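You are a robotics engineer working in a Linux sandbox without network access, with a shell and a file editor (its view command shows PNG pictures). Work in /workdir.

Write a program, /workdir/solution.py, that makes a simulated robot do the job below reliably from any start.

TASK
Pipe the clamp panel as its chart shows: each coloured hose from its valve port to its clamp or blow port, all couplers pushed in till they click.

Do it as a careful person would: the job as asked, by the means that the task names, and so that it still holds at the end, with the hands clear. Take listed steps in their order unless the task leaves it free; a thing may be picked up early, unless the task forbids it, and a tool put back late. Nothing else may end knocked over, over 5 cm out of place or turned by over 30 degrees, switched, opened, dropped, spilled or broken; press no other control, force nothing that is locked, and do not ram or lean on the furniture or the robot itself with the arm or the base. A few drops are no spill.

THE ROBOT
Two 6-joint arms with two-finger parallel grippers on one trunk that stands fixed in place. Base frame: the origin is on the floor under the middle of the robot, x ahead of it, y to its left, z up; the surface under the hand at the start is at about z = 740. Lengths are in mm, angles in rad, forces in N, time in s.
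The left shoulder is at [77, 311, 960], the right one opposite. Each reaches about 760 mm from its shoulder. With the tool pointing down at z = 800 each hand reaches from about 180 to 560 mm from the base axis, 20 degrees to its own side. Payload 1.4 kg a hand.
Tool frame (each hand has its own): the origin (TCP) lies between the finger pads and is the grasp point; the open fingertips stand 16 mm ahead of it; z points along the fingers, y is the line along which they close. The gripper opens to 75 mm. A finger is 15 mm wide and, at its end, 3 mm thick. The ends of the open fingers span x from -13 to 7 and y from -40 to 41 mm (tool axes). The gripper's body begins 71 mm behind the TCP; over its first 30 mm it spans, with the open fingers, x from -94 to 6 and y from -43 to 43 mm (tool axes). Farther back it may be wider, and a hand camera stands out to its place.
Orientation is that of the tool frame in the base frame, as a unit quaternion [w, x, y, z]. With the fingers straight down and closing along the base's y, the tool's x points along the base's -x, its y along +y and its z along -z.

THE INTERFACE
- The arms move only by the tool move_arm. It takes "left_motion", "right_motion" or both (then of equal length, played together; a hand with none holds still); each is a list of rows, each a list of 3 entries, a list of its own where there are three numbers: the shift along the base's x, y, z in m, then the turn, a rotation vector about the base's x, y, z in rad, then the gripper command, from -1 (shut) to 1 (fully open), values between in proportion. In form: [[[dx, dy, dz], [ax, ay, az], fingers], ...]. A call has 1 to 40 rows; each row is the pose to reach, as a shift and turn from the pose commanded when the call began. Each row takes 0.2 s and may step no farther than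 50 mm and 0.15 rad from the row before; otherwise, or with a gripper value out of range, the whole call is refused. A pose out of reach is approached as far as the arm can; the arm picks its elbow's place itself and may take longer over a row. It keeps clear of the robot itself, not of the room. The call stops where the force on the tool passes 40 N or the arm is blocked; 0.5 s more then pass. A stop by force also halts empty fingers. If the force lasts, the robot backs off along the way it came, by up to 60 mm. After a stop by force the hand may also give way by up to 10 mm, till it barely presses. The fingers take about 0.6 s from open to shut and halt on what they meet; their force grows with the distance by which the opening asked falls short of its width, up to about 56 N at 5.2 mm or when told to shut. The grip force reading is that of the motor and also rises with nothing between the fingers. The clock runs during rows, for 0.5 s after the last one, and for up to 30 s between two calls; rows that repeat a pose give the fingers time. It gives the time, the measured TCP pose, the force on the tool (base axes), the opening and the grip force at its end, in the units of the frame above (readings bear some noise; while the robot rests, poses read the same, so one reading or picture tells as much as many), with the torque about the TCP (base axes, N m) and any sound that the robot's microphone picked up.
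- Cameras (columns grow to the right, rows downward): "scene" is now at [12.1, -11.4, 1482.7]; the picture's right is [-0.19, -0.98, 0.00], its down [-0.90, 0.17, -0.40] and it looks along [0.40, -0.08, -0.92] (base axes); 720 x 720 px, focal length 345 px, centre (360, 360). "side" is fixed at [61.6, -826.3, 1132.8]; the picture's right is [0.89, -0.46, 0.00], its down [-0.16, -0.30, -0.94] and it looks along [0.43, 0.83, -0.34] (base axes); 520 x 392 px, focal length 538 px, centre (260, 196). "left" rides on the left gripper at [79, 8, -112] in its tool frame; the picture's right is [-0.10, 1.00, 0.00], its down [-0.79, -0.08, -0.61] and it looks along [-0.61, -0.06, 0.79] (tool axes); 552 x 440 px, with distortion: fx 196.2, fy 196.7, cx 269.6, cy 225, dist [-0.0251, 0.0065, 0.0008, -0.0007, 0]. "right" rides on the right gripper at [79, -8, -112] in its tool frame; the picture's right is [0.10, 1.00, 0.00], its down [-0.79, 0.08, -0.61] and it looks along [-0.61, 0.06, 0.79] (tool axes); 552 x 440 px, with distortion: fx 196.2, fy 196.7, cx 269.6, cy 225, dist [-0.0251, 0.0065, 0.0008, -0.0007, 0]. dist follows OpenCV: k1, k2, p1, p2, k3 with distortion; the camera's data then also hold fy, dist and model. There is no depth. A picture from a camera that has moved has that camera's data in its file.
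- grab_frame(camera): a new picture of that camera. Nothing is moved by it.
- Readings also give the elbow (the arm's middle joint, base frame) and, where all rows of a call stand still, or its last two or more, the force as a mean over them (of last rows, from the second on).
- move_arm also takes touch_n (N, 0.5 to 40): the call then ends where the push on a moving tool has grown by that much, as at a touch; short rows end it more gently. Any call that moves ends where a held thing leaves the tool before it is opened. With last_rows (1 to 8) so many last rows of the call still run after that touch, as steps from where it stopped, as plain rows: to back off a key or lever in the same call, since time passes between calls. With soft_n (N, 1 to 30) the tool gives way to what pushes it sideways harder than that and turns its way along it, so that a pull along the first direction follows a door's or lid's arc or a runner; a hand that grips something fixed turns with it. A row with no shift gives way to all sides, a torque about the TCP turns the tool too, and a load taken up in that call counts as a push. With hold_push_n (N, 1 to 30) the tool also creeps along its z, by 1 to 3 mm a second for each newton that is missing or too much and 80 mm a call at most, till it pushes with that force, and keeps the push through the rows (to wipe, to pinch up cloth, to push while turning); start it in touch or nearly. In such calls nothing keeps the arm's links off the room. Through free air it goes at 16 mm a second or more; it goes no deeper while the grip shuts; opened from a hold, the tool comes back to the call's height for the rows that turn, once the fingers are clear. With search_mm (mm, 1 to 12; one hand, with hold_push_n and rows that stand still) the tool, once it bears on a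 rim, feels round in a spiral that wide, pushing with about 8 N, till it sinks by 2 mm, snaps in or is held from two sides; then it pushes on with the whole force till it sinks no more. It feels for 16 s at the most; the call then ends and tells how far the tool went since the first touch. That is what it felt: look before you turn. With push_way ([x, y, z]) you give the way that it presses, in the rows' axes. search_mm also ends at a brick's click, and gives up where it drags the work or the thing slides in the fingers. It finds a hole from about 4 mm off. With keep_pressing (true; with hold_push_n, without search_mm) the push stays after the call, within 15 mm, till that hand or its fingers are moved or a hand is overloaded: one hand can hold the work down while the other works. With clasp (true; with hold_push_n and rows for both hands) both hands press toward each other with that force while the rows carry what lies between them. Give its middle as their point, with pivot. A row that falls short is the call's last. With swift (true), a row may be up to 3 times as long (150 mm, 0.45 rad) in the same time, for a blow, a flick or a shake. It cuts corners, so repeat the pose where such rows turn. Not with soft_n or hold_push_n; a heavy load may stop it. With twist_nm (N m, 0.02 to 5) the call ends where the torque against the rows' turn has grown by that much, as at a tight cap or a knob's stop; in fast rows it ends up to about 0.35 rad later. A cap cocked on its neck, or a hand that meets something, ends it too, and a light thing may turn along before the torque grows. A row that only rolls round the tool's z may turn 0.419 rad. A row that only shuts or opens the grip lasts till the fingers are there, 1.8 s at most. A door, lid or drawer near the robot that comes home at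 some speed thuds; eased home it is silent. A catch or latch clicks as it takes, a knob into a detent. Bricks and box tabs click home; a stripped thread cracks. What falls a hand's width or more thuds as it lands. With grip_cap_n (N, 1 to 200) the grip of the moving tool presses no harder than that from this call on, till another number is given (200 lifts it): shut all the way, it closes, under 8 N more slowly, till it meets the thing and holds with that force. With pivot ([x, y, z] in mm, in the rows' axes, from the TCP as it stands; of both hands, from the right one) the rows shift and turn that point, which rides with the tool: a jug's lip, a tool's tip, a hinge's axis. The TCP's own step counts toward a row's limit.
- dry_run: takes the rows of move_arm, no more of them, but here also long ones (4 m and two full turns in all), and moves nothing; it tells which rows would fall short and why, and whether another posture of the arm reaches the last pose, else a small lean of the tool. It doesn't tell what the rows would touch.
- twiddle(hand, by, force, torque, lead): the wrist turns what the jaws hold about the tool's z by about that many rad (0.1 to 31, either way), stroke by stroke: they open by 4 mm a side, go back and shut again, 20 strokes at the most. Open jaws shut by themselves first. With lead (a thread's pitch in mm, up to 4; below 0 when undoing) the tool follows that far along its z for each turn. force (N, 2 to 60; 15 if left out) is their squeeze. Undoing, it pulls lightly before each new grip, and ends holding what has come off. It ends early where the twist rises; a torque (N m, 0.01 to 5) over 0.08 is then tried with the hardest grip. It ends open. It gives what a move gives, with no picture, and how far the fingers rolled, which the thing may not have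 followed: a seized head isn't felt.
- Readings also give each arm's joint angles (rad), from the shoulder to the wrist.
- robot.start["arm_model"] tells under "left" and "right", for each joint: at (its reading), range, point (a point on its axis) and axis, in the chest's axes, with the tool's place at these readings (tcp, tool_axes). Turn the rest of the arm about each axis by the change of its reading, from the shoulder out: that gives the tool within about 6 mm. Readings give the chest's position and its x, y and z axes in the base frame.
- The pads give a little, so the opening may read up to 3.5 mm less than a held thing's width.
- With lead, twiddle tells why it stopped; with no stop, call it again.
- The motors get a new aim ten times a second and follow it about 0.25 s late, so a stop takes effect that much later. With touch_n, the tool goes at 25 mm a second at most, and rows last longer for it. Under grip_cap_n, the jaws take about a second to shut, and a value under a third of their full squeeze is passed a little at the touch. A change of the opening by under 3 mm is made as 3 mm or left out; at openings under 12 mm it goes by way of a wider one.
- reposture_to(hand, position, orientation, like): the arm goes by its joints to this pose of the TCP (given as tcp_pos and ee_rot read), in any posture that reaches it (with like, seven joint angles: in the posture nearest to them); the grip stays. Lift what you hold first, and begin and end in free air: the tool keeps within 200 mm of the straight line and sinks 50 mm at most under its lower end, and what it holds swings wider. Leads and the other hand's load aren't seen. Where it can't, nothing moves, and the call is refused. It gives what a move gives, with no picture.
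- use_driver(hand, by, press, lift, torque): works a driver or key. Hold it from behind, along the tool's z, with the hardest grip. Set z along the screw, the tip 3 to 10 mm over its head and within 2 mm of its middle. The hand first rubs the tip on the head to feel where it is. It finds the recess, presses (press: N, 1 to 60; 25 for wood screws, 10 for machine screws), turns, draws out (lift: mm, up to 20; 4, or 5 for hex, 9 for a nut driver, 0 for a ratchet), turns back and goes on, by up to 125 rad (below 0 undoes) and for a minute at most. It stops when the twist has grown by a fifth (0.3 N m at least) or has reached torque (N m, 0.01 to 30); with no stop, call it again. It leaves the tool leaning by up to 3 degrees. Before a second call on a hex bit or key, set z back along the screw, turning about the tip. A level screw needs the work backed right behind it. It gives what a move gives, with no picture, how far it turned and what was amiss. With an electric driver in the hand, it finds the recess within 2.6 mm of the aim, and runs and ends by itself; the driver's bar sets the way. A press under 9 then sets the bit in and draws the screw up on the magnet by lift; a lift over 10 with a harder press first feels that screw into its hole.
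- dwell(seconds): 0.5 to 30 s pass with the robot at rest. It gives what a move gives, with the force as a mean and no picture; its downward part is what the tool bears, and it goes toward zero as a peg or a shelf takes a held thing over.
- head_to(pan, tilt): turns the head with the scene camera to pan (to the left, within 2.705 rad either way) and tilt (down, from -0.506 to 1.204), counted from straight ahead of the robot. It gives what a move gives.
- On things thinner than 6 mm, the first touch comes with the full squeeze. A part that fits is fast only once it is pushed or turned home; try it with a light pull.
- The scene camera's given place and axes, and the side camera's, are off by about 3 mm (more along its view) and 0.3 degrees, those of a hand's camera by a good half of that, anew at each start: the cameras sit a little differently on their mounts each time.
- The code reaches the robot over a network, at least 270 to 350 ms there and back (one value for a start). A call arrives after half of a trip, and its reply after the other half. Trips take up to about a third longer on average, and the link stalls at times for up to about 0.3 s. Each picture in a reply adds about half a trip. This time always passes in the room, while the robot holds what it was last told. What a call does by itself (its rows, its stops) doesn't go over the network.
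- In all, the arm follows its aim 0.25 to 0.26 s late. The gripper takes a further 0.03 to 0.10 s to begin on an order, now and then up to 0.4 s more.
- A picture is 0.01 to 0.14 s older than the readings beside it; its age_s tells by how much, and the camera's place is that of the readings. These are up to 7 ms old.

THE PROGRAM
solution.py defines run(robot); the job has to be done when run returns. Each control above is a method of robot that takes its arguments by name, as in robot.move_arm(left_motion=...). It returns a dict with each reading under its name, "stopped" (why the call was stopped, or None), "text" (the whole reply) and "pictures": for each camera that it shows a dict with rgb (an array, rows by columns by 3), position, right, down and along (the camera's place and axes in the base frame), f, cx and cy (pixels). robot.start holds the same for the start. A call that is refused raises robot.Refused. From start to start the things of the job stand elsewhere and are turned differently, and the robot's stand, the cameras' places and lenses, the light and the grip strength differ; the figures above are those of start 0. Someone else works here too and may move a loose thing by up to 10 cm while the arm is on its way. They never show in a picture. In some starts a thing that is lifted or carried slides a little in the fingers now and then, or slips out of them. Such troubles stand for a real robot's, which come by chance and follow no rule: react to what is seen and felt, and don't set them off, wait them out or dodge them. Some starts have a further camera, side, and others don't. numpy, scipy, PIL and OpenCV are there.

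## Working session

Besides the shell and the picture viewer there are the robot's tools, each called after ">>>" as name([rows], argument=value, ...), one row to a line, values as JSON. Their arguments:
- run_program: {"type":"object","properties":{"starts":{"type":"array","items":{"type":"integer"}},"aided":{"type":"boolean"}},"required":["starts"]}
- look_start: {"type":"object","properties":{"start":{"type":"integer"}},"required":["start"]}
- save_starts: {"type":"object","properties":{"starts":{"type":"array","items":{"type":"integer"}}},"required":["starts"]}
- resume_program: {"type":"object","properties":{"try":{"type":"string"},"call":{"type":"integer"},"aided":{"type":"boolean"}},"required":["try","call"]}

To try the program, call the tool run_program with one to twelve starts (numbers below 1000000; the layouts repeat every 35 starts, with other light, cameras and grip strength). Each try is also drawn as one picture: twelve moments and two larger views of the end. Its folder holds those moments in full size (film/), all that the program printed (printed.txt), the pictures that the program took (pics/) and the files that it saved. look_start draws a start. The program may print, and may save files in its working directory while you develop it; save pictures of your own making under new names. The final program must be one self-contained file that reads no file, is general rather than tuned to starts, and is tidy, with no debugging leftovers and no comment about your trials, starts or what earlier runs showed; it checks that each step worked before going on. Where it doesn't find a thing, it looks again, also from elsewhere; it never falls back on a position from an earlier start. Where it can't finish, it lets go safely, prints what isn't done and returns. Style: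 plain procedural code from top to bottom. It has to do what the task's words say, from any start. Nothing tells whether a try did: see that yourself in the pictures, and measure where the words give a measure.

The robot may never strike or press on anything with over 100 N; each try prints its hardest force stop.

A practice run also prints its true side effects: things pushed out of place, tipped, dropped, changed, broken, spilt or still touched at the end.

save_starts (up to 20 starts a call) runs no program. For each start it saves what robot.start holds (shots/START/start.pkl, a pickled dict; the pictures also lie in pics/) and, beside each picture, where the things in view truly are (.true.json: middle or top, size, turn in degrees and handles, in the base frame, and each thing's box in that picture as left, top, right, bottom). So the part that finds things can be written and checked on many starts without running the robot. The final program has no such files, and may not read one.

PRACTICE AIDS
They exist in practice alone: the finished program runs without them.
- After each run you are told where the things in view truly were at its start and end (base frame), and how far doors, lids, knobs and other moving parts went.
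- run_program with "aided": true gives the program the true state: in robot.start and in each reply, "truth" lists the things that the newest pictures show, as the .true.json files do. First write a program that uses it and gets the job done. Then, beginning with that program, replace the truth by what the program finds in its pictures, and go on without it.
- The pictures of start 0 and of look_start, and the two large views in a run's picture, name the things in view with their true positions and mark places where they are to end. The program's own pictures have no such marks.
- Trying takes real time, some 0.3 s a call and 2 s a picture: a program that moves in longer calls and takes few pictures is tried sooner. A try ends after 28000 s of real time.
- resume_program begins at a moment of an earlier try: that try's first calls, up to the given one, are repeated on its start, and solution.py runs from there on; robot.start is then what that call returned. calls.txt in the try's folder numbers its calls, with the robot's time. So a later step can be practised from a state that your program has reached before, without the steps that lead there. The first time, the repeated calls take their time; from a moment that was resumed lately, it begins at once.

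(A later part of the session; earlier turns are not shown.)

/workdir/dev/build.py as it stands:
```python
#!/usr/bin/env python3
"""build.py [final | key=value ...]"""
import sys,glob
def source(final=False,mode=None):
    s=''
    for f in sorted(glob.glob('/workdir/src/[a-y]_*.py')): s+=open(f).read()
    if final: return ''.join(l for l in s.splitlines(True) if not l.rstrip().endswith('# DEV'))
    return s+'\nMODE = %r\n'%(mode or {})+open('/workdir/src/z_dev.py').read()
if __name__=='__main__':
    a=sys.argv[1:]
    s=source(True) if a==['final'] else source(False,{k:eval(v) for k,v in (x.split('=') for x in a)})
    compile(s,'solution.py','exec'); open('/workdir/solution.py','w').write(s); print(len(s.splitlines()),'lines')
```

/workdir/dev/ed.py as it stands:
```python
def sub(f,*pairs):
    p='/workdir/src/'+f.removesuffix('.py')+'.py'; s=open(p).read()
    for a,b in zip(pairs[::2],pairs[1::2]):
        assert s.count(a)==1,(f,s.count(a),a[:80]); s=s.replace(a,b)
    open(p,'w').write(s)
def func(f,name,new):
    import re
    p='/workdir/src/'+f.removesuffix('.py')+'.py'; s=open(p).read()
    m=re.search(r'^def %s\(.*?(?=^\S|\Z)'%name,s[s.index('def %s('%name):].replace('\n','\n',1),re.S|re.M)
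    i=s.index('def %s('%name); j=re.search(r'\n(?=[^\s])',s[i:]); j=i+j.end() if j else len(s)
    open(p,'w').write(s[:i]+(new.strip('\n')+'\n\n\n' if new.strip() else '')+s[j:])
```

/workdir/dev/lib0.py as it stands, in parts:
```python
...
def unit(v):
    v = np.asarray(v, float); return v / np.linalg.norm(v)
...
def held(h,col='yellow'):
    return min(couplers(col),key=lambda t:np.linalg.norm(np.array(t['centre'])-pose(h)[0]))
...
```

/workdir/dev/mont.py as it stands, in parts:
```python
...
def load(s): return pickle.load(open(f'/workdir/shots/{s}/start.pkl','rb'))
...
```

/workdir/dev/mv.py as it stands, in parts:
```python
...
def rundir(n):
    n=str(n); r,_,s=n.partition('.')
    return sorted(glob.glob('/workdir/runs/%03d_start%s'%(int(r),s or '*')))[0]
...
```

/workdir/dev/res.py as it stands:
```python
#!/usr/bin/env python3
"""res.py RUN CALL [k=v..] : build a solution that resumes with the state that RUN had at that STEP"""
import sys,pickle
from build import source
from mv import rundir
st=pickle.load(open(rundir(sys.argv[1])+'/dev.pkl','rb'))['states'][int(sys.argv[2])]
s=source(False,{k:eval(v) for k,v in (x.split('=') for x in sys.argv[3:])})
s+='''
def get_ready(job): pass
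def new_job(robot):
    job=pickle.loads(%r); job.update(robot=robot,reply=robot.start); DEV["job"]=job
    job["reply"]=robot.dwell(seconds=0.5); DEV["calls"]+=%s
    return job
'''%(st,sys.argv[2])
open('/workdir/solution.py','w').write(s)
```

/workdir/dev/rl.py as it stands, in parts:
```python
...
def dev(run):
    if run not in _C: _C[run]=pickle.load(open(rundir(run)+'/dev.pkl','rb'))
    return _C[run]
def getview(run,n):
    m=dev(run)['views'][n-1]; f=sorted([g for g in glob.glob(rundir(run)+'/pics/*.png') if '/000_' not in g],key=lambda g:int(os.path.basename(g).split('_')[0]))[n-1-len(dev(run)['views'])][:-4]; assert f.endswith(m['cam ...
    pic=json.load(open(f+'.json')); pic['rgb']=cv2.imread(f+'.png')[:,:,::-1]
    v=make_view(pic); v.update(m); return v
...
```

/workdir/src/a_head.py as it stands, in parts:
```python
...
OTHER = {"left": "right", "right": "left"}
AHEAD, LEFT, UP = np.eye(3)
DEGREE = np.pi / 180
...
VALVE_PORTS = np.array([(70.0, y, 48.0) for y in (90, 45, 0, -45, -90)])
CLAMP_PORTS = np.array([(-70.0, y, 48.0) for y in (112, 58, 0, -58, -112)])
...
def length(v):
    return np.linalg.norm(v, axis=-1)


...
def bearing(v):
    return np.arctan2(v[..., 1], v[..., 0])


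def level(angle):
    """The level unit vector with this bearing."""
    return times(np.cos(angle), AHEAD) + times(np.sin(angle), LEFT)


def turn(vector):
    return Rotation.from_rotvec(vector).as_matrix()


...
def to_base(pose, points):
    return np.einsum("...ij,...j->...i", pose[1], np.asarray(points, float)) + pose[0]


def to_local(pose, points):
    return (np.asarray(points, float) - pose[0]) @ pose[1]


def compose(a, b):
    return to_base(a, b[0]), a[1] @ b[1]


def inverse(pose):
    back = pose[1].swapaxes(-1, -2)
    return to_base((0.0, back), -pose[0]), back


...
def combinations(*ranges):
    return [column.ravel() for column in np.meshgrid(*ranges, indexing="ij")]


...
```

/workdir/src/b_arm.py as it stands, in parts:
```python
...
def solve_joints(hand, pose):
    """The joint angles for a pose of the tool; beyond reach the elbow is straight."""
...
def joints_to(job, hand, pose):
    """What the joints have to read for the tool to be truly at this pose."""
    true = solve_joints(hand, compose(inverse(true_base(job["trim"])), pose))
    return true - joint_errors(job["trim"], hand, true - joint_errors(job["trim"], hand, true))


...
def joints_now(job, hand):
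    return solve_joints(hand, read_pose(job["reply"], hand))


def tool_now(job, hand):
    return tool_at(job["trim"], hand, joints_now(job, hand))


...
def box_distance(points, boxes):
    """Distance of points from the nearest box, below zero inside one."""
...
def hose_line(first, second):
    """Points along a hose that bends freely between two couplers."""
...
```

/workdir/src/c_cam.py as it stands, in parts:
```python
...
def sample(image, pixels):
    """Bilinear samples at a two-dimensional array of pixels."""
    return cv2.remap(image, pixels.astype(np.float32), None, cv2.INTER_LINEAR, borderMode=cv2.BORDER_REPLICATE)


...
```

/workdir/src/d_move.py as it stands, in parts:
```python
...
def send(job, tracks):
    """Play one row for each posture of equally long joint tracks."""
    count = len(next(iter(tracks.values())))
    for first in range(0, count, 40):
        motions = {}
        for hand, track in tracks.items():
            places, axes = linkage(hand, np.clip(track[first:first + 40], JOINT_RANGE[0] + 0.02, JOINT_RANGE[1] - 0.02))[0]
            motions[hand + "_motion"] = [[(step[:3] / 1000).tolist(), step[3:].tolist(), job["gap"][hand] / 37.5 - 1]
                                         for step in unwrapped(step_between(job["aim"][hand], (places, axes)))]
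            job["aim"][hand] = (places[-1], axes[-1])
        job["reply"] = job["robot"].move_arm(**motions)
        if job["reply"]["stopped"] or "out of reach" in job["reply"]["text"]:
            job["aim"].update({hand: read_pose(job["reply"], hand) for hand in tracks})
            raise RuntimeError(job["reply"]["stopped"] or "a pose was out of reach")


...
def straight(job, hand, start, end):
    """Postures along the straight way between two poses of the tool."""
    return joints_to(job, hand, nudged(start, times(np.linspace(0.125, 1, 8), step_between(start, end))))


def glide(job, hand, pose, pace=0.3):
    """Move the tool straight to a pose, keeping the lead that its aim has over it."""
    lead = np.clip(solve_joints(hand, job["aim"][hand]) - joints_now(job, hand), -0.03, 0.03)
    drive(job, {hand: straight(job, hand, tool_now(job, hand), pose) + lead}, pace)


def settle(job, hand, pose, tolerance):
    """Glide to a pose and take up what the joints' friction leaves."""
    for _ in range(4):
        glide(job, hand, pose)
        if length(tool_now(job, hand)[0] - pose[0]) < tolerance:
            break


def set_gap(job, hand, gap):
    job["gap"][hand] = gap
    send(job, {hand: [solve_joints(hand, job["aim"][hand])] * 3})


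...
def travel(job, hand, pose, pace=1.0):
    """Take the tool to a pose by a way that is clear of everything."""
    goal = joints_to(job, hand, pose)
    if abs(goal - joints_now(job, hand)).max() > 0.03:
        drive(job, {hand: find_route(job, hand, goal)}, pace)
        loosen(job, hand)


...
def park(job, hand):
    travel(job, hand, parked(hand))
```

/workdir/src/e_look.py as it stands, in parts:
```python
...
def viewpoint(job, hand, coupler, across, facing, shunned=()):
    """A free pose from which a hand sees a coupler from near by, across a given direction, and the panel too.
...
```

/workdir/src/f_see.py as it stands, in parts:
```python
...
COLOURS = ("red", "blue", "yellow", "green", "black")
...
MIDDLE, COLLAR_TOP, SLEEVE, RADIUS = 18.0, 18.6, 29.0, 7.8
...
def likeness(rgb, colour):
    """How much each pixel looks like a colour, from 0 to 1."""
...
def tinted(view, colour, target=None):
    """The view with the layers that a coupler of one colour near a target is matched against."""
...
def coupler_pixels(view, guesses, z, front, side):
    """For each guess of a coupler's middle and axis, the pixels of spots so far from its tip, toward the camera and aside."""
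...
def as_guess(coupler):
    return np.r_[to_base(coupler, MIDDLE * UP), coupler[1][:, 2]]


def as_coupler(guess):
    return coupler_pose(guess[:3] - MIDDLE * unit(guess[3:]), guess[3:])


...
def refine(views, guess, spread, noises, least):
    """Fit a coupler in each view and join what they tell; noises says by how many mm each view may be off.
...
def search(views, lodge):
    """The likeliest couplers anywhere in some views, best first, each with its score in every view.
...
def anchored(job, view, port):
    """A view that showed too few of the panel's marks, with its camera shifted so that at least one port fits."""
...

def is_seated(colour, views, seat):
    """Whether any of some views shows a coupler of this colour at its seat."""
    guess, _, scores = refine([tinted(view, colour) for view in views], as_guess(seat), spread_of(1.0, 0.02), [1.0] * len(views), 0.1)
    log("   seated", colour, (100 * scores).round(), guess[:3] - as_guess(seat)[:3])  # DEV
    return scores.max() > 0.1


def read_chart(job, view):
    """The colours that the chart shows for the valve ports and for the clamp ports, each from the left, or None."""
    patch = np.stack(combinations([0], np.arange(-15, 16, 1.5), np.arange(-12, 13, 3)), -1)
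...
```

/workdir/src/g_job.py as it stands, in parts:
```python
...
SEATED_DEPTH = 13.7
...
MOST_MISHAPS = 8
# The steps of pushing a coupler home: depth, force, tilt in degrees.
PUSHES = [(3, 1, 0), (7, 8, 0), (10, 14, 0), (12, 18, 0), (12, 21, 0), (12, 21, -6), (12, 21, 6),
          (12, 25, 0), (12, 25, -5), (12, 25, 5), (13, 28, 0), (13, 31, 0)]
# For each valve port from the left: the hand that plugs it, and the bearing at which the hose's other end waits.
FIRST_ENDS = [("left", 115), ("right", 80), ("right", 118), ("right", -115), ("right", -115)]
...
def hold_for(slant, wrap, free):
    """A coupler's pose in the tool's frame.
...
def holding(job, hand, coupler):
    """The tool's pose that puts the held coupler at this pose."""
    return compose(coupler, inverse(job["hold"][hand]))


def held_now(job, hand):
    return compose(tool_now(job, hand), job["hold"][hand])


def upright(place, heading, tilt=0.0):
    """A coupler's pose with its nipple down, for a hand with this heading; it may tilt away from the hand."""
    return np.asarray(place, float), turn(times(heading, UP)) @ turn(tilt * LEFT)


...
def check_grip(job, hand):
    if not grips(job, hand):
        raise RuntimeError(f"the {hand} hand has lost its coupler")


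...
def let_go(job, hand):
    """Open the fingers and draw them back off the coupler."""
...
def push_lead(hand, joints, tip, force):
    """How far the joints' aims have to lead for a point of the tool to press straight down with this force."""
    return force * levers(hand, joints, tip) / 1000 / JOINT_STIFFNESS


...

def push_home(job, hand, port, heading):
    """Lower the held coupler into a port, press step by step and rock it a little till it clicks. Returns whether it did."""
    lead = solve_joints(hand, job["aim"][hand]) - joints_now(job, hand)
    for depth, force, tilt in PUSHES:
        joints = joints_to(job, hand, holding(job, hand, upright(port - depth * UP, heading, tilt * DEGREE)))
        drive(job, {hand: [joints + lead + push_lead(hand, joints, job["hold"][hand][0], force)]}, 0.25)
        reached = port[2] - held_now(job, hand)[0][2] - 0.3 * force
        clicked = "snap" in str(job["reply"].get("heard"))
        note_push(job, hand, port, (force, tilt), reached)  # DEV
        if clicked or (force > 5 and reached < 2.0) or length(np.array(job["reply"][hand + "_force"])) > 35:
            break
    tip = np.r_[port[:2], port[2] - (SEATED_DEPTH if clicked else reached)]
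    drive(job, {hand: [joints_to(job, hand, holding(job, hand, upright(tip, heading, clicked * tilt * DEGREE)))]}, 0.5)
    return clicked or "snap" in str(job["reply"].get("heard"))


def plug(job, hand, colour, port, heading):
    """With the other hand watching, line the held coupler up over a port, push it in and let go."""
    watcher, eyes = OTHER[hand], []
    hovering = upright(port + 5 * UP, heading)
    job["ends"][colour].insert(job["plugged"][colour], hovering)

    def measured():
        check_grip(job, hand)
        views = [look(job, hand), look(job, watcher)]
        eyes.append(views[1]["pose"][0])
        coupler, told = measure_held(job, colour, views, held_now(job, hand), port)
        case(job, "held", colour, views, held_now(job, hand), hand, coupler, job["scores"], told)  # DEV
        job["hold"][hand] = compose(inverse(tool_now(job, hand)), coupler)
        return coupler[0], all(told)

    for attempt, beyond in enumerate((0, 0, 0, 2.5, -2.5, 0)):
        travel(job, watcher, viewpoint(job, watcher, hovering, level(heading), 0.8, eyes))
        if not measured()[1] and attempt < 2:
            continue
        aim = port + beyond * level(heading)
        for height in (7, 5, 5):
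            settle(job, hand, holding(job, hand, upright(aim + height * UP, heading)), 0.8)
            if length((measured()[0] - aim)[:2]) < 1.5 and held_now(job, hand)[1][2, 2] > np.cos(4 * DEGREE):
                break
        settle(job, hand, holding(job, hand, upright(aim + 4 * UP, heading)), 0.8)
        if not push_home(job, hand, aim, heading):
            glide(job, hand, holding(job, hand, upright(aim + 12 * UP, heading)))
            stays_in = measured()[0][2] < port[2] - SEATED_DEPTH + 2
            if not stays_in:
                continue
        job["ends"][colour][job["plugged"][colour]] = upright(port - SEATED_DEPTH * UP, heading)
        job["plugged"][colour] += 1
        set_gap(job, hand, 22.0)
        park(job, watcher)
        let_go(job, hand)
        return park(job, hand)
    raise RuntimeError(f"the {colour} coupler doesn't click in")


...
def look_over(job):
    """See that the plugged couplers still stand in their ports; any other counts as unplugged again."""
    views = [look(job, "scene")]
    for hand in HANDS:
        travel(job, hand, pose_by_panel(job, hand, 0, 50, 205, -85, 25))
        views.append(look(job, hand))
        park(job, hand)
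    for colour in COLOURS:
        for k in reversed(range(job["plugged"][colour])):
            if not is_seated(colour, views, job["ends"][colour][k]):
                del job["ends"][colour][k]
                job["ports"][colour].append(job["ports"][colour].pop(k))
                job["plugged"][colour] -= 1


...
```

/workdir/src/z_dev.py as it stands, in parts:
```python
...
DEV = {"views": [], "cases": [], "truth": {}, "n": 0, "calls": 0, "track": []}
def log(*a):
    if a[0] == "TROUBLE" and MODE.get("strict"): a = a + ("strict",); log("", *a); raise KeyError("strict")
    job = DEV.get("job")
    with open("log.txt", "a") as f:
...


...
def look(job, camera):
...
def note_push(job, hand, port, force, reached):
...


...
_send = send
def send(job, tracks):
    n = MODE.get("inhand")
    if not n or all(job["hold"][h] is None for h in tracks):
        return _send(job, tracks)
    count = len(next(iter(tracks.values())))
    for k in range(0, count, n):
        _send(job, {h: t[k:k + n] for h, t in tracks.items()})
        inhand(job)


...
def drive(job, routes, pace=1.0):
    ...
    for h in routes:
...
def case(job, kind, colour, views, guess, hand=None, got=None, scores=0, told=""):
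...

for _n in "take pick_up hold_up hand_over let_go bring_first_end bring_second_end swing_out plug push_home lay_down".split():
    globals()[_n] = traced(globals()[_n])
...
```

View /workdir/view/a.png

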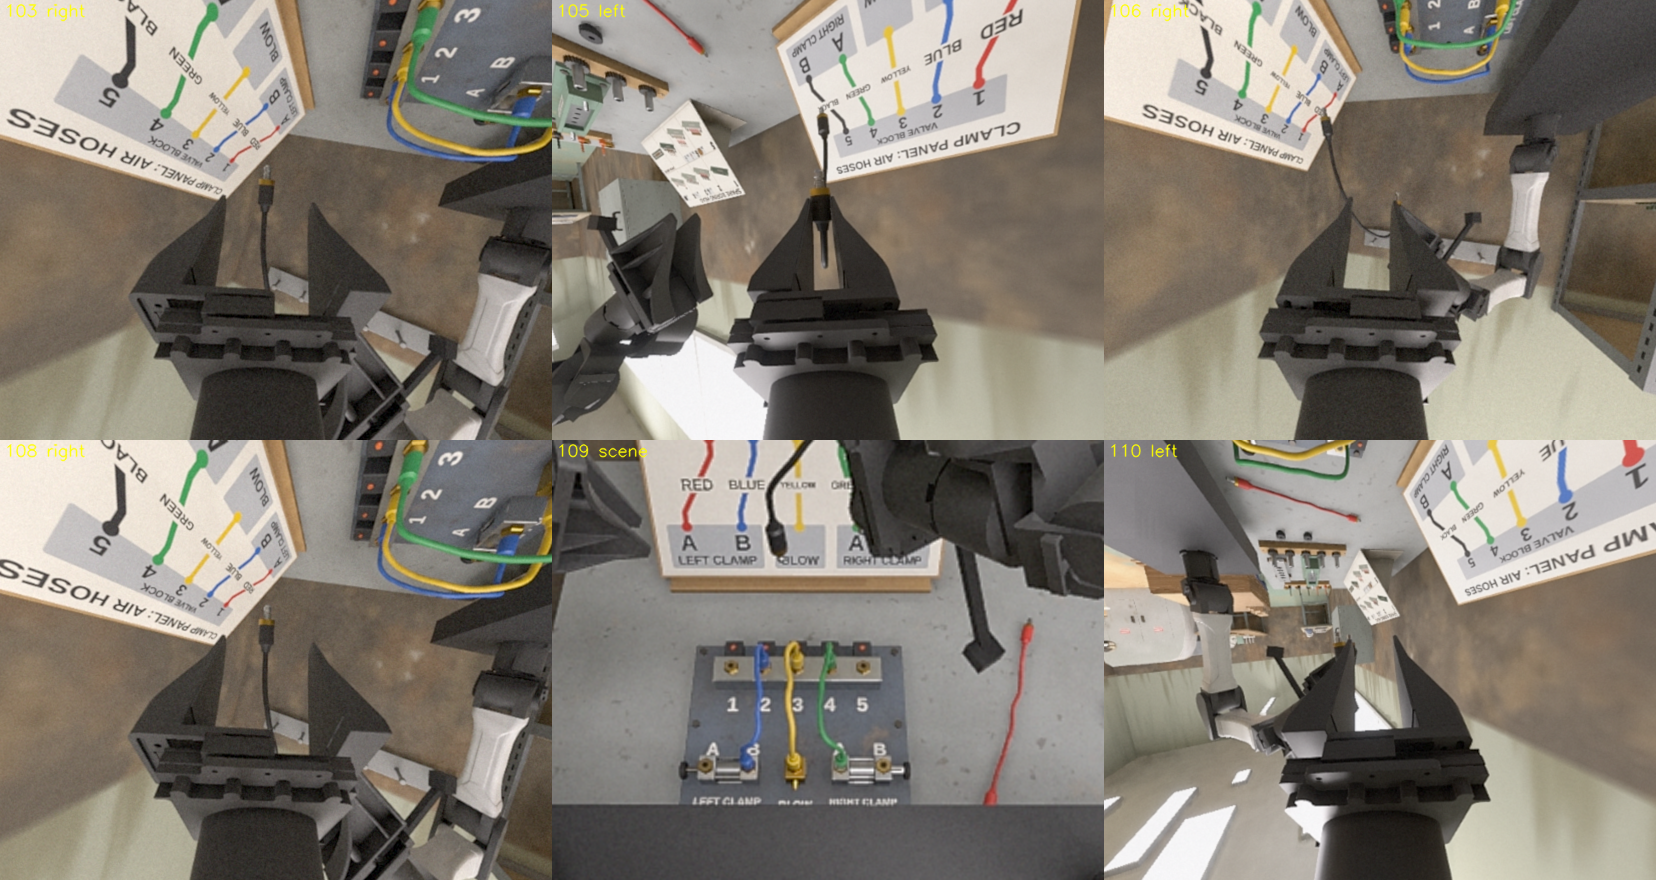

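```bash
cd /workdir/dev; cat > t_h7.py <<'E'
from ds import *
R=['35.41','35.65','48','49']+['50.%d'%k for k in (1,8,30,31,13,22)]
out=[]
for r in R:
    D=dev(r); C=D['cases']
    for i,c in enumerate(C):
        if c['kind']=='free' and len(c['views'])==2 and c['plugged'][c['colour']]==0 and c['got'][0][2]>850:
            call=D['views'][c['views'][-1]-1]['call']; hand=D['views'][c['views'][-1]-1]['camera']
            L=[l for l in open(rundir(r)+'/log.txt') if ' c%d '%(call+4) in l and ' grip ' in l]
            if not L: continue
            import re
            n=[np.array(x.split(),float) for x in re.findall(r'\[([^\]]*)\]',L[0])]
            gap=L[0].split()[3]
            sl,wr,fr=combinations(np.arange(10,61,5)*DEGREE,(7.3,9.3,11.8),(17.,22.,27.)); H=hold_for(sl,wr,fr); k=length(H[0]-n[1]).argmin()
            end=c['true'] or c['got']; z=end[1][:,2]; x=unit(n[2]-(n[2]@z)*z); E=(end[0],np.c_[x,np.cross(z,x),z])
            tool=compose(E,inverse((H[0][k],H[1][k])))
            other=c['ends'][c['colour']][0]
            line=to_local(tool,hose_line(other,end))[::-1]
            d=box_distance(line,[((-94,-43,-200),(6,43,-71))])
            hose=[t for t in D['views'][c['views'][-1]-1]['truth'] or [] if t['name']==c['colour']+' air hose']
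            out.append((d.min(),'%s/%s %s gap %s sl %.0f wr %.0f tilt %.0f other %s'%(r,c['colour'][:3],hand[0],gap,sl[k]/DEGREE,wr[k],np.degrees(np.arccos(z[2])),to_local(E,other[0]).round())+' mid %s'%(hose and to_local(E,hose[0]['centre']).round())))
for d,s in sorted(out): print('%.0f'%d,s)
E
python3 t_h7.py
```

```text
15 35.41/bla r gap 14.8 sl 30 wr 12 tilt 12 other [-30.  99. 136.] mid [ -9.  38. 147.]
16 35.65/gre r gap 14.8 sl 30 wr 12 tilt 13 other [-30.  99. 138.] mid [-11.  31. 147.]
16 35.65/bla r gap 14.8 sl 30 wr 12 tilt 12 other [-31. 103. 136.] mid [-12.  34. 146.]
17 50.31/bla r gap 13.3 sl 30 wr 12 tilt 13 other [ -7. 106. 137.] mid [-15.  30. 145.]
18 35.65/red l gap 14.8 sl 30 wr 12 tilt 13 other [ -21. -106.  138.] mid [ -4. -34. 148.]
20 35.41/gre r gap 14.4 sl 30 wr 12 tilt 14 other [-25.  99. 136.] mid [  1.  38. 146.]
20 50.1/gre r gap 14.8 sl 30 wr 12 tilt 12 other [ -5. 104. 139.] mid [  6.  39. 148.]
21 50.31/bla r gap 14.4 sl 30 wr 12 tilt 13 other [  6. 101. 141.] mid [ -9.  28. 146.]
21 50.8/bla r gap 14.8 sl 30 wr 12 tilt 11 other [  4. 104. 138.] mid [ -3.  34. 146.]
23 50.13/red l gap 14.8 sl 30 wr 12 tilt 12 other [   5. -106.  138.] mid [ -0. -34. 146.]
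23 50.22/red l gap 14.6 sl 30 wr 12 tilt 12 other [  16. -106.  139.] mid [ -5. -40. 146.]
23 50.22/bla r gap 14.9 sl 30 wr 12 tilt 12 other [  4. 105. 137.] mid [  0.  37. 146.]
24 50.1/bla r gap 14.5 sl 30 wr 12 tilt 12 other [ 13. 105. 138.] mid [ 12.  37. 147.]
24 50.31/gre r gap 14.8 sl 30 wr 12 tilt 12 other [  9. 105. 139.] mid [  0.  32. 145.]
24 49/red l gap 14.8 sl 30 wr 12 tilt 13 other [   7. -103.  140.] mid [  0. -33. 147.]
24 48/bla r gap 14.4 sl 30 wr 12 tilt 12 other [  8. 105. 136.] mid [  7.  39. 147.]
25 48/red l gap 14.8 sl 30 wr 12 tilt 13 other [  10. -103.  140.] mid [  1. -32. 148.]
25 50.1/red l gap 15.0 sl 30 wr 12 tilt 12 other [  11. -105.  136.] mid [ -2. -29. 145.]
25 50.30/red l gap 14.8 sl 30 wr 12 tilt 12 other [  10. -106.  139.] mid [  6. -33. 147.]
26 50.13/bla r gap 14.8 sl 30 wr 12 tilt 12 other [ 13. 103. 137.] mid [  9.  36. 146.]
26 50.30/bla r gap 14.4 sl 30 wr 12 tilt 12 other [ 17. 104. 136.] mid [  7.  34. 146.]
26 50.8/gre r gap 15.2 sl 30 wr 12 tilt 12 other [ 13. 101. 138.] mid [  6.  31. 145.]
26 50.22/gre r gap 14.9 sl 30 wr 12 tilt 12 other [ 14. 104. 139.] mid [  5.  37. 147.]
26 50.30/gre r gap 14.8 sl 30 wr 12 tilt 13 other [ 10. 107. 137.] mid [  9.  33. 146.]
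27 50.8/red l gap 15.2 sl 30 wr 12 tilt 13 other [  22. -106.  140.] mid [ 12. -30. 146.]
28 50.13/gre r gap 14.5 sl 30 wr 12 tilt 12 other [ 22. 103. 137.] mid [ 11.  35. 146.]
31 50.8/blu r gap 14.4 sl 30 wr 12 tilt 11 other [ 39.  98. 139.] mid [ 14.  31. 146.]
32 50.13/blu r gap 15.1 sl 30 wr 12 tilt 12 other [ 50.  94. 141.] mid [ 19.  32. 147.]
33 50.1/blu r gap 15.0 sl 30 wr 12 tilt 12 other [ 50.  93. 138.] mid [ 27.  28. 147.]
34 35.41/blu r gap 14.8 sl 30 wr 12 tilt 12 other [ 53.  92. 139.] mid [ 24.  32. 147.]
34 50.22/blu r gap 14.9 sl 30 wr 12 tilt 12 other [ 56.  92. 136.] mid [ 20.  33. 147.]
35 35.65/blu r gap 14.5 sl 30 wr 12 tilt 13 other [ 64.  82. 138.] mid [ 20.  27. 146.]
35 50.30/blu r gap 14.4 sl 30 wr 12 tilt 13 other [ 63.  84. 136.] mid [ 23.  25. 147.]
35 50.31/blu r gap 14.8 sl 30 wr 12 tilt 12 other [ 58.  88. 138.] mid [ 19.  25. 146.]
45 50.8/blu r gap 14.8 sl 40 wr 12 tilt 21 other [ 76. 112.  60.] mid [ 46.  55. 109.]
46 50.8/blu l gap 14.8 sl 30 wr 12 tilt 18 other [  66. -122.   74.] mid [ 28. -65. 117.]
```

```bash
cd /workdir/dev; ./lr 050.1 627 681 150; cat ../runs/0{35,48,49,50}_*/log.txt | grep "push (\?8" | sed 's/array//g' | python3 -c "
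import sys,re
o=[]
for l in sys.stdin:
    m=re.search(r'reached (\S+) .*true \(\(\[([^\]]*)\]\), (\d+)\) F \[(.*)\]',l)
    if m: o.append((float(m[1]),float(m[2].split(',')[2]),int(m[3]),float(m[4].split(',')[2])))
print(len(o)); print(' '.join('%.1f/%.0f/t%d/F%.0f'%x for x in sorted(o) if x[0]<6.5))"
```

```text
c627 STEP black 1 [70 -90 34] [0 0 10] [-52 -208 1] [0 4 9]
c627 swing_out right black
c631 arch [346. -144.1 845.1] [-155. -137. -24] [78 80] 77.0 [43]
c631 true [[354.0 -140.0 836.0]]
c635 grip hose 5.2 22.4 [70 -90 34] [0 0 10] [-54 -207 0] [-0 4 9]
c643 arch [373.9 -178.7 831.9] [-125. -103. -25] [84 82] 81.0 [49]
c643 true [[384.0 -170.0 826.0]]
c646 found black [50 -245 17] [76] [49 -208 15] [40]
c648 found black [56 -236 9] [21 84] [52 -197 20] [48 0]
c650 found red [148 -258 9] [101 126] [-120 -181 7] [113 115]
c650 take right black
c652 case free [187] [44] moved [-0.9 -1.4 2.4][0 0] ERR [-2.2 4.3 1.8][3 -3]
c654 case free [187 188] [43 31] moved [-1.6 1.8 1.5][3 -7] ERR [-0.9 2.5 -0. ][-1 4]
c657 ! None row 6 right hand: the force on the tool passed its limit at 52 N 
c657 TROUBLE row 6 right hand: the force on the tool passed its limit at 52 N 
c662 STEP black 1 [70 -90 34] [0 -0 10] [68 -241 1] [-7 1 7]
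c662 swing_out right black
c665 arch [373.7 -178.9 831.6] [-125. -103. -26] [84 81] 80.0 [38]
c665 true [[384.0 -170.0 826.0]]
c667 found black [54 -247 11] [77] [44 -213 19] [49]
c669 found black [58 -234 4] [25 87] [46 -215 16] [43 0]
c670 found red [147 -259 12] [103 131] [-120 -180 8] [113 121]
c670 take right black
c672 case free [193] [42] moved [1.8 -0.9 5.4][-3 -5] ERR [-6.2 3.7 3.8][5 -3]
c674 case free [193 194] [40 37] moved [-4.2 2. 1.5][5 -3] ERR [-2.3 1.7 2. ][0 0]
c678 grip 15.0 52.5 [1.5 1.3 31. ] [22.4 0. 31.7] [0. 1. -0.1]
c678 bring_second_end right black
c678 second 90.0 [0.1]
c681 plug right black
99
1.5/-1/t13/F12 1.6/0/t9/F28 1.8/-1/t18/F12 1.9/0/t10/F29 2.6/-1/t2/F26 2.7/0/t10/F31 2.9/-2/t3/F24 2.9/-1/t18/F12 2.9/0/t2/F31 4.3/-5/t7/F9 5.3/-5/t9/F14 6.4/-8/t2/F7 6.4/-7/t0/F4 6.4/-7/t1/F6
```

```bash
cd /workdir/dev; cat > t_h8.py <<'E'
from ds import *
R=['48','49']+['50.%d'%k for k in (1,8,30,31,13,22)]
out=[]
for r in R:
    prev=None; D=dev(r); job=dict(D['state']); n=0
    for c in D['cases']:
        if c['kind']=='held' and c['true'] is not None:
            if prev is None or prev['kind']!='held': h0=compose(inverse(c['tool']),c['guess']); n=0
            n+=1
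            if n<=6:
                vs=[getview(r,k) for k in c['views']]; held=compose(c['tool'],h0); t=c['true']
                port=to_base(job['panel'],(VALVE_PORTS,CLAMP_PORTS)[c['plugged'][c['colour']]][COLOURS.index(c['colour'])])
                views=[anchored(job, tinted(v, c['colour'], to_base(held, SLEEVE * UP)), port) for v in vs]
                axes=np.kron(np.eye(2), held[1]); res=[]
                for pivot in (0.025,0.2):
                    spread = axes @ np.diag([4.5, 1.5, 4.5, pivot, 0.03, 0.001]) ** 2 @ axes.T
                    g,_,s=refine(views, as_guess(held), spread, [0.5 if v["sure"] else 2.5 for v in views], 0.06)
                    res.append(np.r_[(t[0]-as_coupler(g)[0])@held[1],np.degrees(g[3:]@held[1][:,0]),s])
                e=to_local(held,vs[1]['pose'][0])-18*UP
                out.append(dict(r=r,col=c['colour'],end=c['plugged'][c['colour']],views=c['views'],p=np.degrees(t[1][:,2]@held[1][:,0]),az=abs(np.degrees(bearing(e))),el=np.degrees(np.arcsin(unit(e)[2])),far=length(e),sure=[v['sure'] for v in views],res=res,h=t[0][2]-port[2]))
        prev=c
pickle.dump(out,open('h8.pkl','wb')); print(len(out))
E
time python3 t_h8.py; cat > t_h9.py <<'E'
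import pickle,numpy as np
np.set_printoptions(precision=1,suppress=True,linewidth=200)
O=pickle.load(open('h8.pkl','rb'))
G=[o for o in O if abs(o['p'])<4]
def st(L,n):
    T=[o for o in L if o['res'][0][5]>0.06 and o['sure'][1]]
    if not T: print(n,len(L),0); return
    e=np.array([o['res'][0][:3] for o in T]); print(n,len(L),'told',len(T),'mean',e.mean(0),'sd',e.std(0),'>2:',(np.hypot(e[:,0],e[:,1])>2).sum(),'pivot est',np.percentile([o['res'][1][3] for o in T],(0,50,90,100)))
for a,b in((0,20),(20,40),(40,60),(60,80),(80,100),(100,180)): st([o for o in G if a<=o['az']<b],'az %d'%a)
for a,b in((0,25),(25,32),(32,40),(40,90)): st([o for o in G if a<=o['el']<b],'el %d'%a)
for a,b in((0,180),(180,220),(220,260),(260,400)): st([o for o in G if a<=o['far']<b],'far %d'%a)
for c in 'red blue yellow green black'.split():
    for k in(0,1): st([o for o in G if o['col']==c and o['end']==k],c+str(k))
E
python3 t_h9.py
```

```text
184
az 0 15 told 15 mean [ 0.3 -0.1  0. ] sd [0.9 0.4 0.4] >2: 1 pivot est [-1.9  0.   1.6  3.2]
az 20 37 told 37 mean [-0.1  0.1  0. ] sd [1.1 0.6 0.4] >2: 3 pivot est [-4.8  2.2  7.8 14.6]
az 40 63 told 61 mean [ 0.4 -0.1  0. ] sd [0.8 0.7 0.4] >2: 4 pivot est [-5.8  2.1  5.7 15.6]
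az 60 23 told 17 mean [0.  0.1 0.1] sd [0.9 0.6 0.3] >2: 1 pivot est [-2.3  0.1  5.1  5.6]
az 80 6 0
az 100 0 0
el 0 33 told 32 mean [ 0.2 -0.2  0.2] sd [0.8 0.8 0.3] >2: 3 pivot est [-5.8  1.2  4.1 14.6]
el 25 67 told 61 mean [0.2 0.  0. ] sd [1.  0.5 0.4] >2: 5 pivot est [-5.4  1.3  6.  15.6]
el 32 32 told 27 mean [ 0.   0.1 -0.1] sd [0.7 0.5 0.3] >2: 0 pivot est [-1.9  2.1  6.4  8.2]
el 40 12 told 10 mean [0.1 0.1 0.2] sd [1.2 0.5 0.4] >2: 1 pivot est [-1.5  2.7  3.5  4.7]
far 0 10 told 8 mean [0.5 0.1 0.2] sd [0.7 0.7 0.3] >2: 1 pivot est [-0.5  0.7  2.1  2.5]
far 180 13 told 11 mean [0.6 0.1 0.2] sd [0.8 0.6 0.4] >2: 1 pivot est [-2.3 -0.3  2.1  3.4]
far 220 66 told 62 mean [ 0.2 -0.1  0.1] sd [0.9 0.7 0.4] >2: 4 pivot est [-5.8  1.5  5.7 15.6]
far 260 55 told 49 mean [ 0.   0.1 -0.1] sd [1.  0.5 0.4] >2: 3 pivot est [-4.8  3.2  6.6 10.4]
red0 17 told 14 mean [-0.6  0.4  0.1] sd [0.9 0.5 0.4] >2: 1 pivot est [1.7 4.7 5.7 8.2]
red1 6 told 6 mean [-0.4  0.  -0.2] sd [0.5 0.4 0.2] >2: 0 pivot est [-0.3  2.9  6.8  7.3]
blue0 19 told 17 mean [0.9 0.3 0.3] sd [0.6 0.5 0.3] >2: 2 pivot est [-2.3 -0.5  0.7  1.2]
blue1 15 told 15 mean [-0.9  0.1  0.2] sd [0.6 0.4 0.3] >2: 1 pivot est [-0.3  3.7  5.8  6. ]
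yellow0 13 told 13 mean [ 0.5 -0.7  0.2] sd [0.8 0.7 0.2] >2: 2 pivot est [-0.   2.1  3.3  4.1]
yellow1 1 told 1 mean [-1.6  0.2  0.4] sd [0. 0. 0.] >2: 0 pivot est [6.6 6.6 6.6 6.6]
green0 16 told 12 mean [ 0.6 -0.1  0. ] sd [0.5 0.6 0.3] >2: 0 pivot est [-2.3  1.   2.3  3.2]
green1 17 told 14 mean [ 0.5 -0.2 -0.1] sd [0.6 0.5 0.3] >2: 1 pivot est [-1.6  0.4  2.2  3.3]
black0 26 told 24 mean [ 0.1  0.  -0.1] sd [0.8 0.6 0.5] >2: 1 pivot est [-4.7  2.7 10.  15.6]
black1 14 told 14 mean [ 0.8  0.  -0.2] sd [0.7 0.4 0.4] >2: 1 pivot est [-5.8 -1.6  2.7  3.8]
real	0m55.628s
user	0m56.301s
sys	0m0.532s
```

```bash
cd /workdir/dev; python3 - <<'E'
import pickle,numpy as np
np.set_printoptions(precision=1,suppress=True,linewidth=200)
O=pickle.load(open('h8.pkl','rb'))
for o in O:
    a,b=o['res']
    if abs(o['p'])>=4 or b[3]>7: print(o['r'],o['col'][:3],o['end'],'p%.0f az%.0f'%(o['p'],o['az']),'tight x%.1f'%a[0],(100*a[4:]).round(),'loose x%.1f p%.0f'%(b[0],b[3]),(100*b[4:]).round())
E
```

```text
48 gre 1 p11 az32 tight x-4.1 [28. 26.] loose x0.9 p12 [32. 28.]
48 gre 1 p11 az30 tight x-4.1 [31. 22.] loose x1.7 p13 [39. 25.]
48 red 0 p1 az47 tight x-1.6 [50. 11.] loose x2.3 p8 [48. 13.]
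49 red 1 p14 az44 tight x-5.5 [43. 16.] loose x-0.6 p13 [53. 20.]
49 red 1 p15 az42 tight x-6.7 [46. 16.] loose x-1.9 p12 [53. 22.]
50.1 yel 1 p10 az8 tight x-5.1 [36. 24.] loose x-2.8 p2 [36. 29.]
50.1 yel 1 p10 az7 tight x-3.7 [34. 27.] loose x-2.0 p2 [36. 32.]
50.1 bla 0 p-0 az44 tight x0.7 [38. 12.] loose x2.0 p9 [39. 14.]
50.1 bla 0 p0 az41 tight x0.5 [39. 15.] loose x5.5 p16 [39. 17.]
50.1 bla 0 p-0 az39 tight x0.3 [36. 19.] loose x5.1 p15 [37. 19.]
50.1 bla 0 p-16 az36 tight x5.6 [32. 19.] loose x7.1 p4 [33. 19.]
50.1 bla 0 p-16 az36 tight x6.7 [27. 20.] loose x7.1 p3 [28. 20.]
50.1 bla 0 p-17 az36 tight x6.0 [26. 19.] loose x6.8 p3 [29. 19.]
50.1 bla 0 p-16 az38 tight x5.7 [28. 17.] loose x6.6 p3 [31. 17.]
50.1 bla 0 p1 az36 tight x-1.9 [39. 12.] loose x2.4 p8 [42. 12.]
50.1 bla 0 p1 az35 tight x-1.1 [41. 12.] loose x4.1 p10 [43. 13.]
50.1 bla 0 p1 az36 tight x-1.7 [37. 12.] loose x3.0 p9 [39. 14.]
50.1 red 1 p24 az38 tight x-10.0 [42. 14.] loose x-1.2 p23 [43. 23.]
50.1 red 1 p23 az35 tight x-10.6 [37. 16.] loose x-1.6 p23 [40. 31.]
50.8 yel 1 p5 az28 tight x-1.8 [35. 32.] loose x1.1 p7 [38. 33.]
50.8 yel 1 p5 az27 tight x-2.4 [37. 26.] loose x1.5 p9 [41. 29.]
50.30 yel 1 p9 az59 tight x-3.7 [34. 19.] loose x0.0 p12 [37. 29.]
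50.30 yel 1 p9 az55 tight x-3.4 [32. 26.] loose x-0.3 p11 [35. 31.]
50.30 yel 1 p8 az55 tight x-3.3 [30. 28.] loose x-0.2 p10 [33. 32.]
50.31 yel 1 p4 az40 tight x-1.7 [36. 32.] loose x-0.3 p5 [37. 33.]
50.31 yel 1 p5 az39 tight x-2.1 [34. 36.] loose x-0.1 p7 [35. 37.]
50.31 bla 1 p10 az21 tight x-1.3 [34.  3.] loose x-1.1 p-0 [39.  3.]
50.31 bla 1 p10 az6 tight x-5.7 [33. 21.] loose x-4.5 p1 [37. 22.]
50.31 bla 1 p10 az7 tight x-6.0 [33. 18.] loose x-6.9 p-1 [37. 19.]
50.31 bla 1 p11 az5 tight x-2.0 [33.  4.] loose x-1.9 p-0 [38.  5.]
50.31 bla 1 p11 az10 tight x-7.2 [33. 18.] loose x-5.0 p3 [38. 18.]
50.31 bla 1 p11 az10 tight x-6.1 [33. 17.] loose x-6.0 p2 [37. 18.]
50.31 bla 1 p10 az26 tight x-4.6 [32.  8.] loose x-1.2 p4 [36. 10.]
50.31 bla 1 p10 az24 tight x-5.7 [30.  8.] loose x-3.2 p2 [34.  9.]
50.31 bla 1 p10 az24 tight x1.4 [31.  6.] loose x-2.1 p4 [36.  7.]
50.31 bla 1 p12 az24 tight x-6.4 [33.  7.] loose x-3.9 p3 [38. 10.]
50.31 bla 1 p12 az6 tight x-0.7 [32. -5.] loose x-0.9 p-1 [36. -5.]
50.31 bla 1 p12 az3 tight x0.6 [32.  1.] loose x0.6 p-0 [38.  1.]
50.13 yel 1 p10 az48 tight x-3.0 [35. 23.] loose x0.4 p11 [39. 29.]
50.13 yel 1 p10 az45 tight x-3.6 [28. 28.] loose x-0.6 p11 [33. 35.]
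50.13 red 1 p19 az27 tight x-9.1 [43. 12.] loose x-1.2 p17 [50. 21.]
50.13 red 1 p19 az24 tight x-9.1 [36. 20.] loose x-1.2 p17 [43. 29.]
50.13 red 1 p19 az23 tight x-8.8 [40. 22.] loose x-2.8 p15 [49. 30.]
50.22 yel 1 p10 az27 tight x-3.4 [42. 36.] loose x-0.9 p8 [46. 40.]
50.22 yel 1 p5 az25 tight x-2.9 [43. 37.] loose x1.1 p11 [48. 42.]
50.22 bla 1 p19 az75 tight x-6.8 [37. 12.] loose x-0.2 p19 [43. 24.]
50.22 bla 1 p17 az66 tight x-6.2 [37. 14.] loose x0.9 p20 [45. 27.]
50.22 red 1 p0 az33 tight x-1.1 [52. 21.] loose x2.5 p7 [53. 22.]
```

```bash
cd /workdir/dev; cat > /tmp/e.py <<'E'
from ed import *
func('f_see','measure_held','''
def measure_held(job, colour, views, held, port, margin):
    """A held coupler's pose near a port, from its own hand's view and a watcher's, and whether each of them told.

    The fingers hide much of it, so it counts as pivoted in them only where that fits better by a margin.
    """
    views = [anchored(job, tinted(view, colour, to_base(held, SLEEVE * UP)), port) for view in views]
    axes, noises = np.kron(np.eye(2), held[1]), [0.5 if view["sure"] else 2.5 for view in views]
    firm, pivoted = (refine(views, as_guess(held), axes @ np.diag([4.5, 1.5, 4.5, pivot, 0.03, 0.001]) ** 2 @ axes.T, noises, 0.06)
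                     for pivot in (0.025, 0.2))
    guess, _, scores = pivoted if pivoted[2][1] > max(firm[2][1], 0.06) + margin else firm
    tip, axis = as_coupler(guess)[0], unit(guess[3:])
    job["scores"] = scores  # DEV
    return (tip, turn(np.cross(held[1][:, 2], axis)) @ held[1]), [score > 0.06 and view["sure"] for score, view in zip(scores, views)]
''')
func('f_see','is_seated','''
def is_seated(colour, views, seat):
    """Whether most of some views show a sleeve of this colour at its seat."""
    z, angle = combinations((24, 29, 34), (-0.45, 0, 0.45))
    shares = [sample(likeness(view["rgb"], colour), coupler_pixels(view, as_guess(seat)[None], z, RADIUS * np.cos(angle), RADIUS * np.sin(angle))).mean()
              for view in views]
    log("   seated", colour, 100 * np.array(shares))  # DEV
    return np.median(shares) > 0.25
''')
sub('g_job','''# The steps of pushing a coupler home: depth, force, tilt in degrees.
PUSHES = [(3, 1, 0), (7, 8, 0), (10, 14, 0), (12, 18, 0), (12, 21, 0), (12, 21, -6), (12, 21, 6),
          (12, 25, 0), (12, 25, -5), (12, 25, 5), (13, 28, 0), (13, 31, 0)]
''','''# The steps of pushing a coupler home, as depth and force.
PUSHES = [(3, 1), (7, 8), (10, 14), (12, 18), (12, 21), (12, 25), (13, 28), (13, 31)]
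''')
func('g_job','push_home','''
def push_home(job, hand, port, heading):
    """Lower the held coupler into a port and press step by step. Returns whether it went in, and whether it clicked."""
    lead, reached = solve_joints(hand, job["aim"][hand]) - joints_now(job, hand), 0.0
    for depth, force in PUSHES:
        joints = joints_to(job, hand, holding(job, hand, upright(port - min(depth, reached + 5) * UP, heading)))
        drive(job, {hand: [joints + lead + push_lead(hand, joints, job["hold"][hand][0], force)]}, 0.25)
        reached = port[2] - held_now(job, hand)[0][2] - 0.3 * force
        clicked = "snap" in str(job["reply"].get("heard"))
        note_push(job, hand, port, (force, 0), reached)  # DEV
        if clicked or (force > 5 and reached < 3.6) or not 0.5 * force - 6 < length(job["reply"][hand + "_force"]) < 34:
            break
    tip = port - (SEATED_DEPTH if clicked else min(reached, SEATED_DEPTH)) * UP
    drive(job, {hand: [joints_to(job, hand, holding(job, hand, upright(tip, heading)))]}, 0.5)
    return reached > 3.6, clicked or "snap" in str(job["reply"].get("heard"))


def ease_grip(job, hand):
    """Hold loosely for a moment, so that the port can set a cocked coupler straight."""
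    for force in (4, 200):
        send(job, {hand: [solve_joints(hand, job["aim"][hand])] * 6}, grip_cap_n=force)
        note_push(job, hand, held_now(job, hand)[0], (job["reply"][hand + "_finger_gap"], job["reply"][hand + "_gripper_force"]), 0)  # DEV


def feel_in(job, hand, port, heading):
    """Try the held coupler at a port, and a little before and behind, till it goes in. Returns whether it clicked."""
    for beyond in (0, 3, -3, 6):
        aim = port + beyond * level(heading)
        settle(job, hand, holding(job, hand, upright(aim + 4 * UP, heading)), 0.8)
        entered, clicked = push_home(job, hand, aim, heading)
        if entered and not clicked:
            ease_grip(job, hand)
            clicked = push_home(job, hand, aim, heading)[1]
        if clicked:
            return True
        glide(job, hand, holding(job, hand, upright(aim + 8 * UP, heading)))
        if entered:
            break
    return False
''')
func('g_job','plug','''
def plug(job, hand, colour, port, heading):
    """With the other hand watching, line the held coupler up over a port, push it in and let go."""
    watcher, gripped, eyes = OTHER[hand], job["hold"][hand], []
    hovering = upright(port + 5 * UP, heading)
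    job["ends"][colour].insert(job["plugged"][colour], hovering)

    def measured(margin):
        check_grip(job, hand)
        views = [look(job, hand), look(job, watcher)]
        eyes.append(views[1]["pose"][0])
        coupler, told = measure_held(job, colour, views, compose(tool_now(job, hand), gripped), port, margin)
        case(job, "held", colour, views, held_now(job, hand), hand, coupler, job["scores"], told)  # DEV
        if told[1] or len(eyes) == 1:
            job["hold"][hand] = compose(inverse(tool_now(job, hand)), coupler)
        return all(told)

    for margin in (0.035, 0.0, 0.1, 0.0):
        for _ in range(3):
            travel(job, watcher, viewpoint(job, watcher, hovering, level(heading), 0.8, eyes))
            if measured(margin):
                break
        for height in (7, 5, 5):
            settle(job, hand, holding(job, hand, upright(port + height * UP, heading)), 0.8)
            measured(margin)
            tip, axes = held_now(job, hand)
            if length((tip - port)[:2]) < 1.5 and axes[2, 2] > np.cos(4 * DEGREE):
                break
        if feel_in(job, hand, port, heading):
            job["ends"][colour][job["plugged"][colour]] = upright(port - SEATED_DEPTH * UP, heading)
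            job["plugged"][colour] += 1
            set_gap(job, hand, 22.0)
            park(job, watcher)
            let_go(job, hand)
            return park(job, hand)
    raise RuntimeError(f"the {colour} coupler doesn't click in")
''')
sub('d_move','def send(job, tracks):','def send(job, tracks, **options):','move_arm(**motions)','move_arm(**motions, **options)')
E
PYTHONPATH=. python3 /tmp/e.py && python3 res.py 050.31 487 'until=("red",0)' strict=1 && echo ok
```

```text
ok
```

>>> resume_program(try="050_start31", call=487, aided=true)

```text
start 31: the program ran to its end; ended at 1189 s after 22 calls; force stops 1, the hardest at 42 N; side effects: air hose black b is still touched; air hose black is still touched; picture: runs/053_start31/film.png
truly, at the start (base frame, mm): red air hose middle [318.0, -257.0, 745.0]; red coupler middle [452.0, -298.0, 748.0], turned -108.0 degrees; red coupler middle [186.0, -209.0, 748.0], turned -108.0 degrees; blue air hose middle [388.0, 261.0, 745.0]; blue coupler middle [525.0, 290.0, 748.0], turned -77.0 degrees; blue coupler middle [252.0, 225.0, 748.0], turned -77.0 degrees; yellow air hose middle [375.0, -193.0, 745.0]; yellow coupler middle [513.0, -214.0, 748.0], turned -100.0 degrees; yellow coupler middle [237.0, -165.0, 748.0], turned -100.0 degrees; green air hose middle [377.0, 362.0, 745.0]; green coupler middle [516.0, 343.0, 748.0], turned -96.0 degrees; green coupler middle [237.0, 372.0, 748.0], turned -96.0 degrees; black air hose middle [342.0, 278.0, 748.0]; black coupler middle [477.0, 241.0, 748.0], turned -105.0 degrees; black coupler middle [205.0, 304.0, 748.0], turned -102.0 degrees; black knurled nut middle [240.0, -405.0, 748.0], turned -90.0 degrees
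truly, at the end (base frame, mm): red air hose middle [318.0, -257.0, 745.0]; red coupler middle [452.0, -298.0, 748.0], turned -108.0 degrees; red coupler middle [186.0, -209.0, 748.0], turned -108.0 degrees; blue air hose middle [293.0, 84.0, 859.0]; blue coupler middle [370.0, 85.0, 795.0], turned -143.0 degrees; blue coupler middle [230.0, 98.0, 794.0], turned 115.0 degrees; yellow air hose middle [297.0, 42.0, 862.0]; yellow coupler middle [230.0, 40.0, 794.0], turned 0.0 degrees; yellow coupler middle [370.0, 40.0, 794.0], turned 24.0 degrees; green air hose middle [295.0, -2.0, 858.0]; green coupler middle [370.0, -5.0, 794.0], turned -47.0 degrees; green coupler middle [230.0, -18.0, 795.0], turned -14.0 degrees; black air hose middle [300.0, -54.0, 864.0]; black coupler middle [370.0, -50.0, 794.0], turned 50.0 degrees; black coupler middle [230.0, -70.0, 801.0], turned -157.0 degrees; black knurled nut middle [240.0, -405.0, 748.0], turned -90.0 degrees
et("strict"): a = a + ("strict",); log("", *a); raise KeyError("strict")
                                                                                   ^^^^^^^^^^^^^^^^^^^^^^^^
KeyError: 'strict'

plugged {'red': 0, 'blue': 2, 'yellow': 2, 'green': 2, 'black': 1} clock 1189.1
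```

```bash
cd /workdir/dev; ./lr 053 480 700 130
```

```text
c488 STEP black 1 [70 -90 34] [0 0 10] [-5 -179 0] [0 2 10]
c488 inhand at step right [-6. -178. -3] tilt me 2 true 11 turn None centre [2. -1. 3.1] gap 14.8 F [0.1 -0.9 0.0]
c488 bring_second_end right black
c488 second 106.0 [0]
c491 plug right black
c494 case held [1 2] [34 13] 1 1 moved [4.3 -0.7 3.6][0 1] ERR [-3.9 -0.7 -0.6][9 1]
c497 case held [3 4] [30 14] 1 1 moved [0.8 0.7 0.1][0 0] ERR [-4.1 -0.2 -0.3][10 0]
c499 push 1 0 reached 1.0 [0.2 2. ] true [0 1 -2] 9 F [-1.5 0.0 2.1]
c500 push 8 0 reached 3.1 [-1.4 2.1] true [-1 2 -5] 9 F [0.5 1.3 9.6]
c504 push 1 0 reached 2.0 [-0.5 0.4] true [-0.2 -0.9 -3. ] 10 F [3.3 1.4 0.2]
c505 push 8 0 reached 4.5 [-0.8 -0.4] true [-0.2 -0.9 -6. ] 9 F [0.5 -1.6 12.8]
c506 push 14 0 reached 6.7 [-3.5 -3.1] true [-0.2 -0.9 -7. ] 9 F [-0.2 -2.4 22.7]
c507 push 18 0 reached 7.6 [-6.2 -4.8] true [-0.2 -0.9 -7. ] 9 F [1.8 -5.6 27.5]
c508 push 21 0 reached 7.2 [-6.4 -5.4] true [0.8 -0.9 -7. ] 9 F [-1.2 -4.7 33.3]
c509 ! None row 5 right hand: the force on the tool passed its limit at 42 N 
c509 TROUBLE row 5 right hand: the force on the tool passed its limit at 42 N 
c509 Traceback most recent call last:
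```

```bash
cd /workdir/dev; cat > /tmp/e.py <<'E'
from ed import *
sub('g_job','min(depth, reached + 5)','min(depth, max(reached + 3.5, 7))',
'''        clicked = "snap" in str(job["reply"].get("heard"))
        note''','''        clicked, felt = "snap" in str(job["reply"].get("heard")), length(job["reply"][hand + "_force"])
        note''',
'''(force > 5 and reached < 3.6) or not 0.5 * force - 6 < length(job["reply"][hand + "_force"]) < 34:''','''not 0.5 * force - 6 < felt < (31 if reached > 3.6 else 15):''')
E
PYTHONPATH=. python3 /tmp/e.py && python3 res.py 050.31 487 'until=("red",0)' strict=1 && echo ok
```

```text
ok
```

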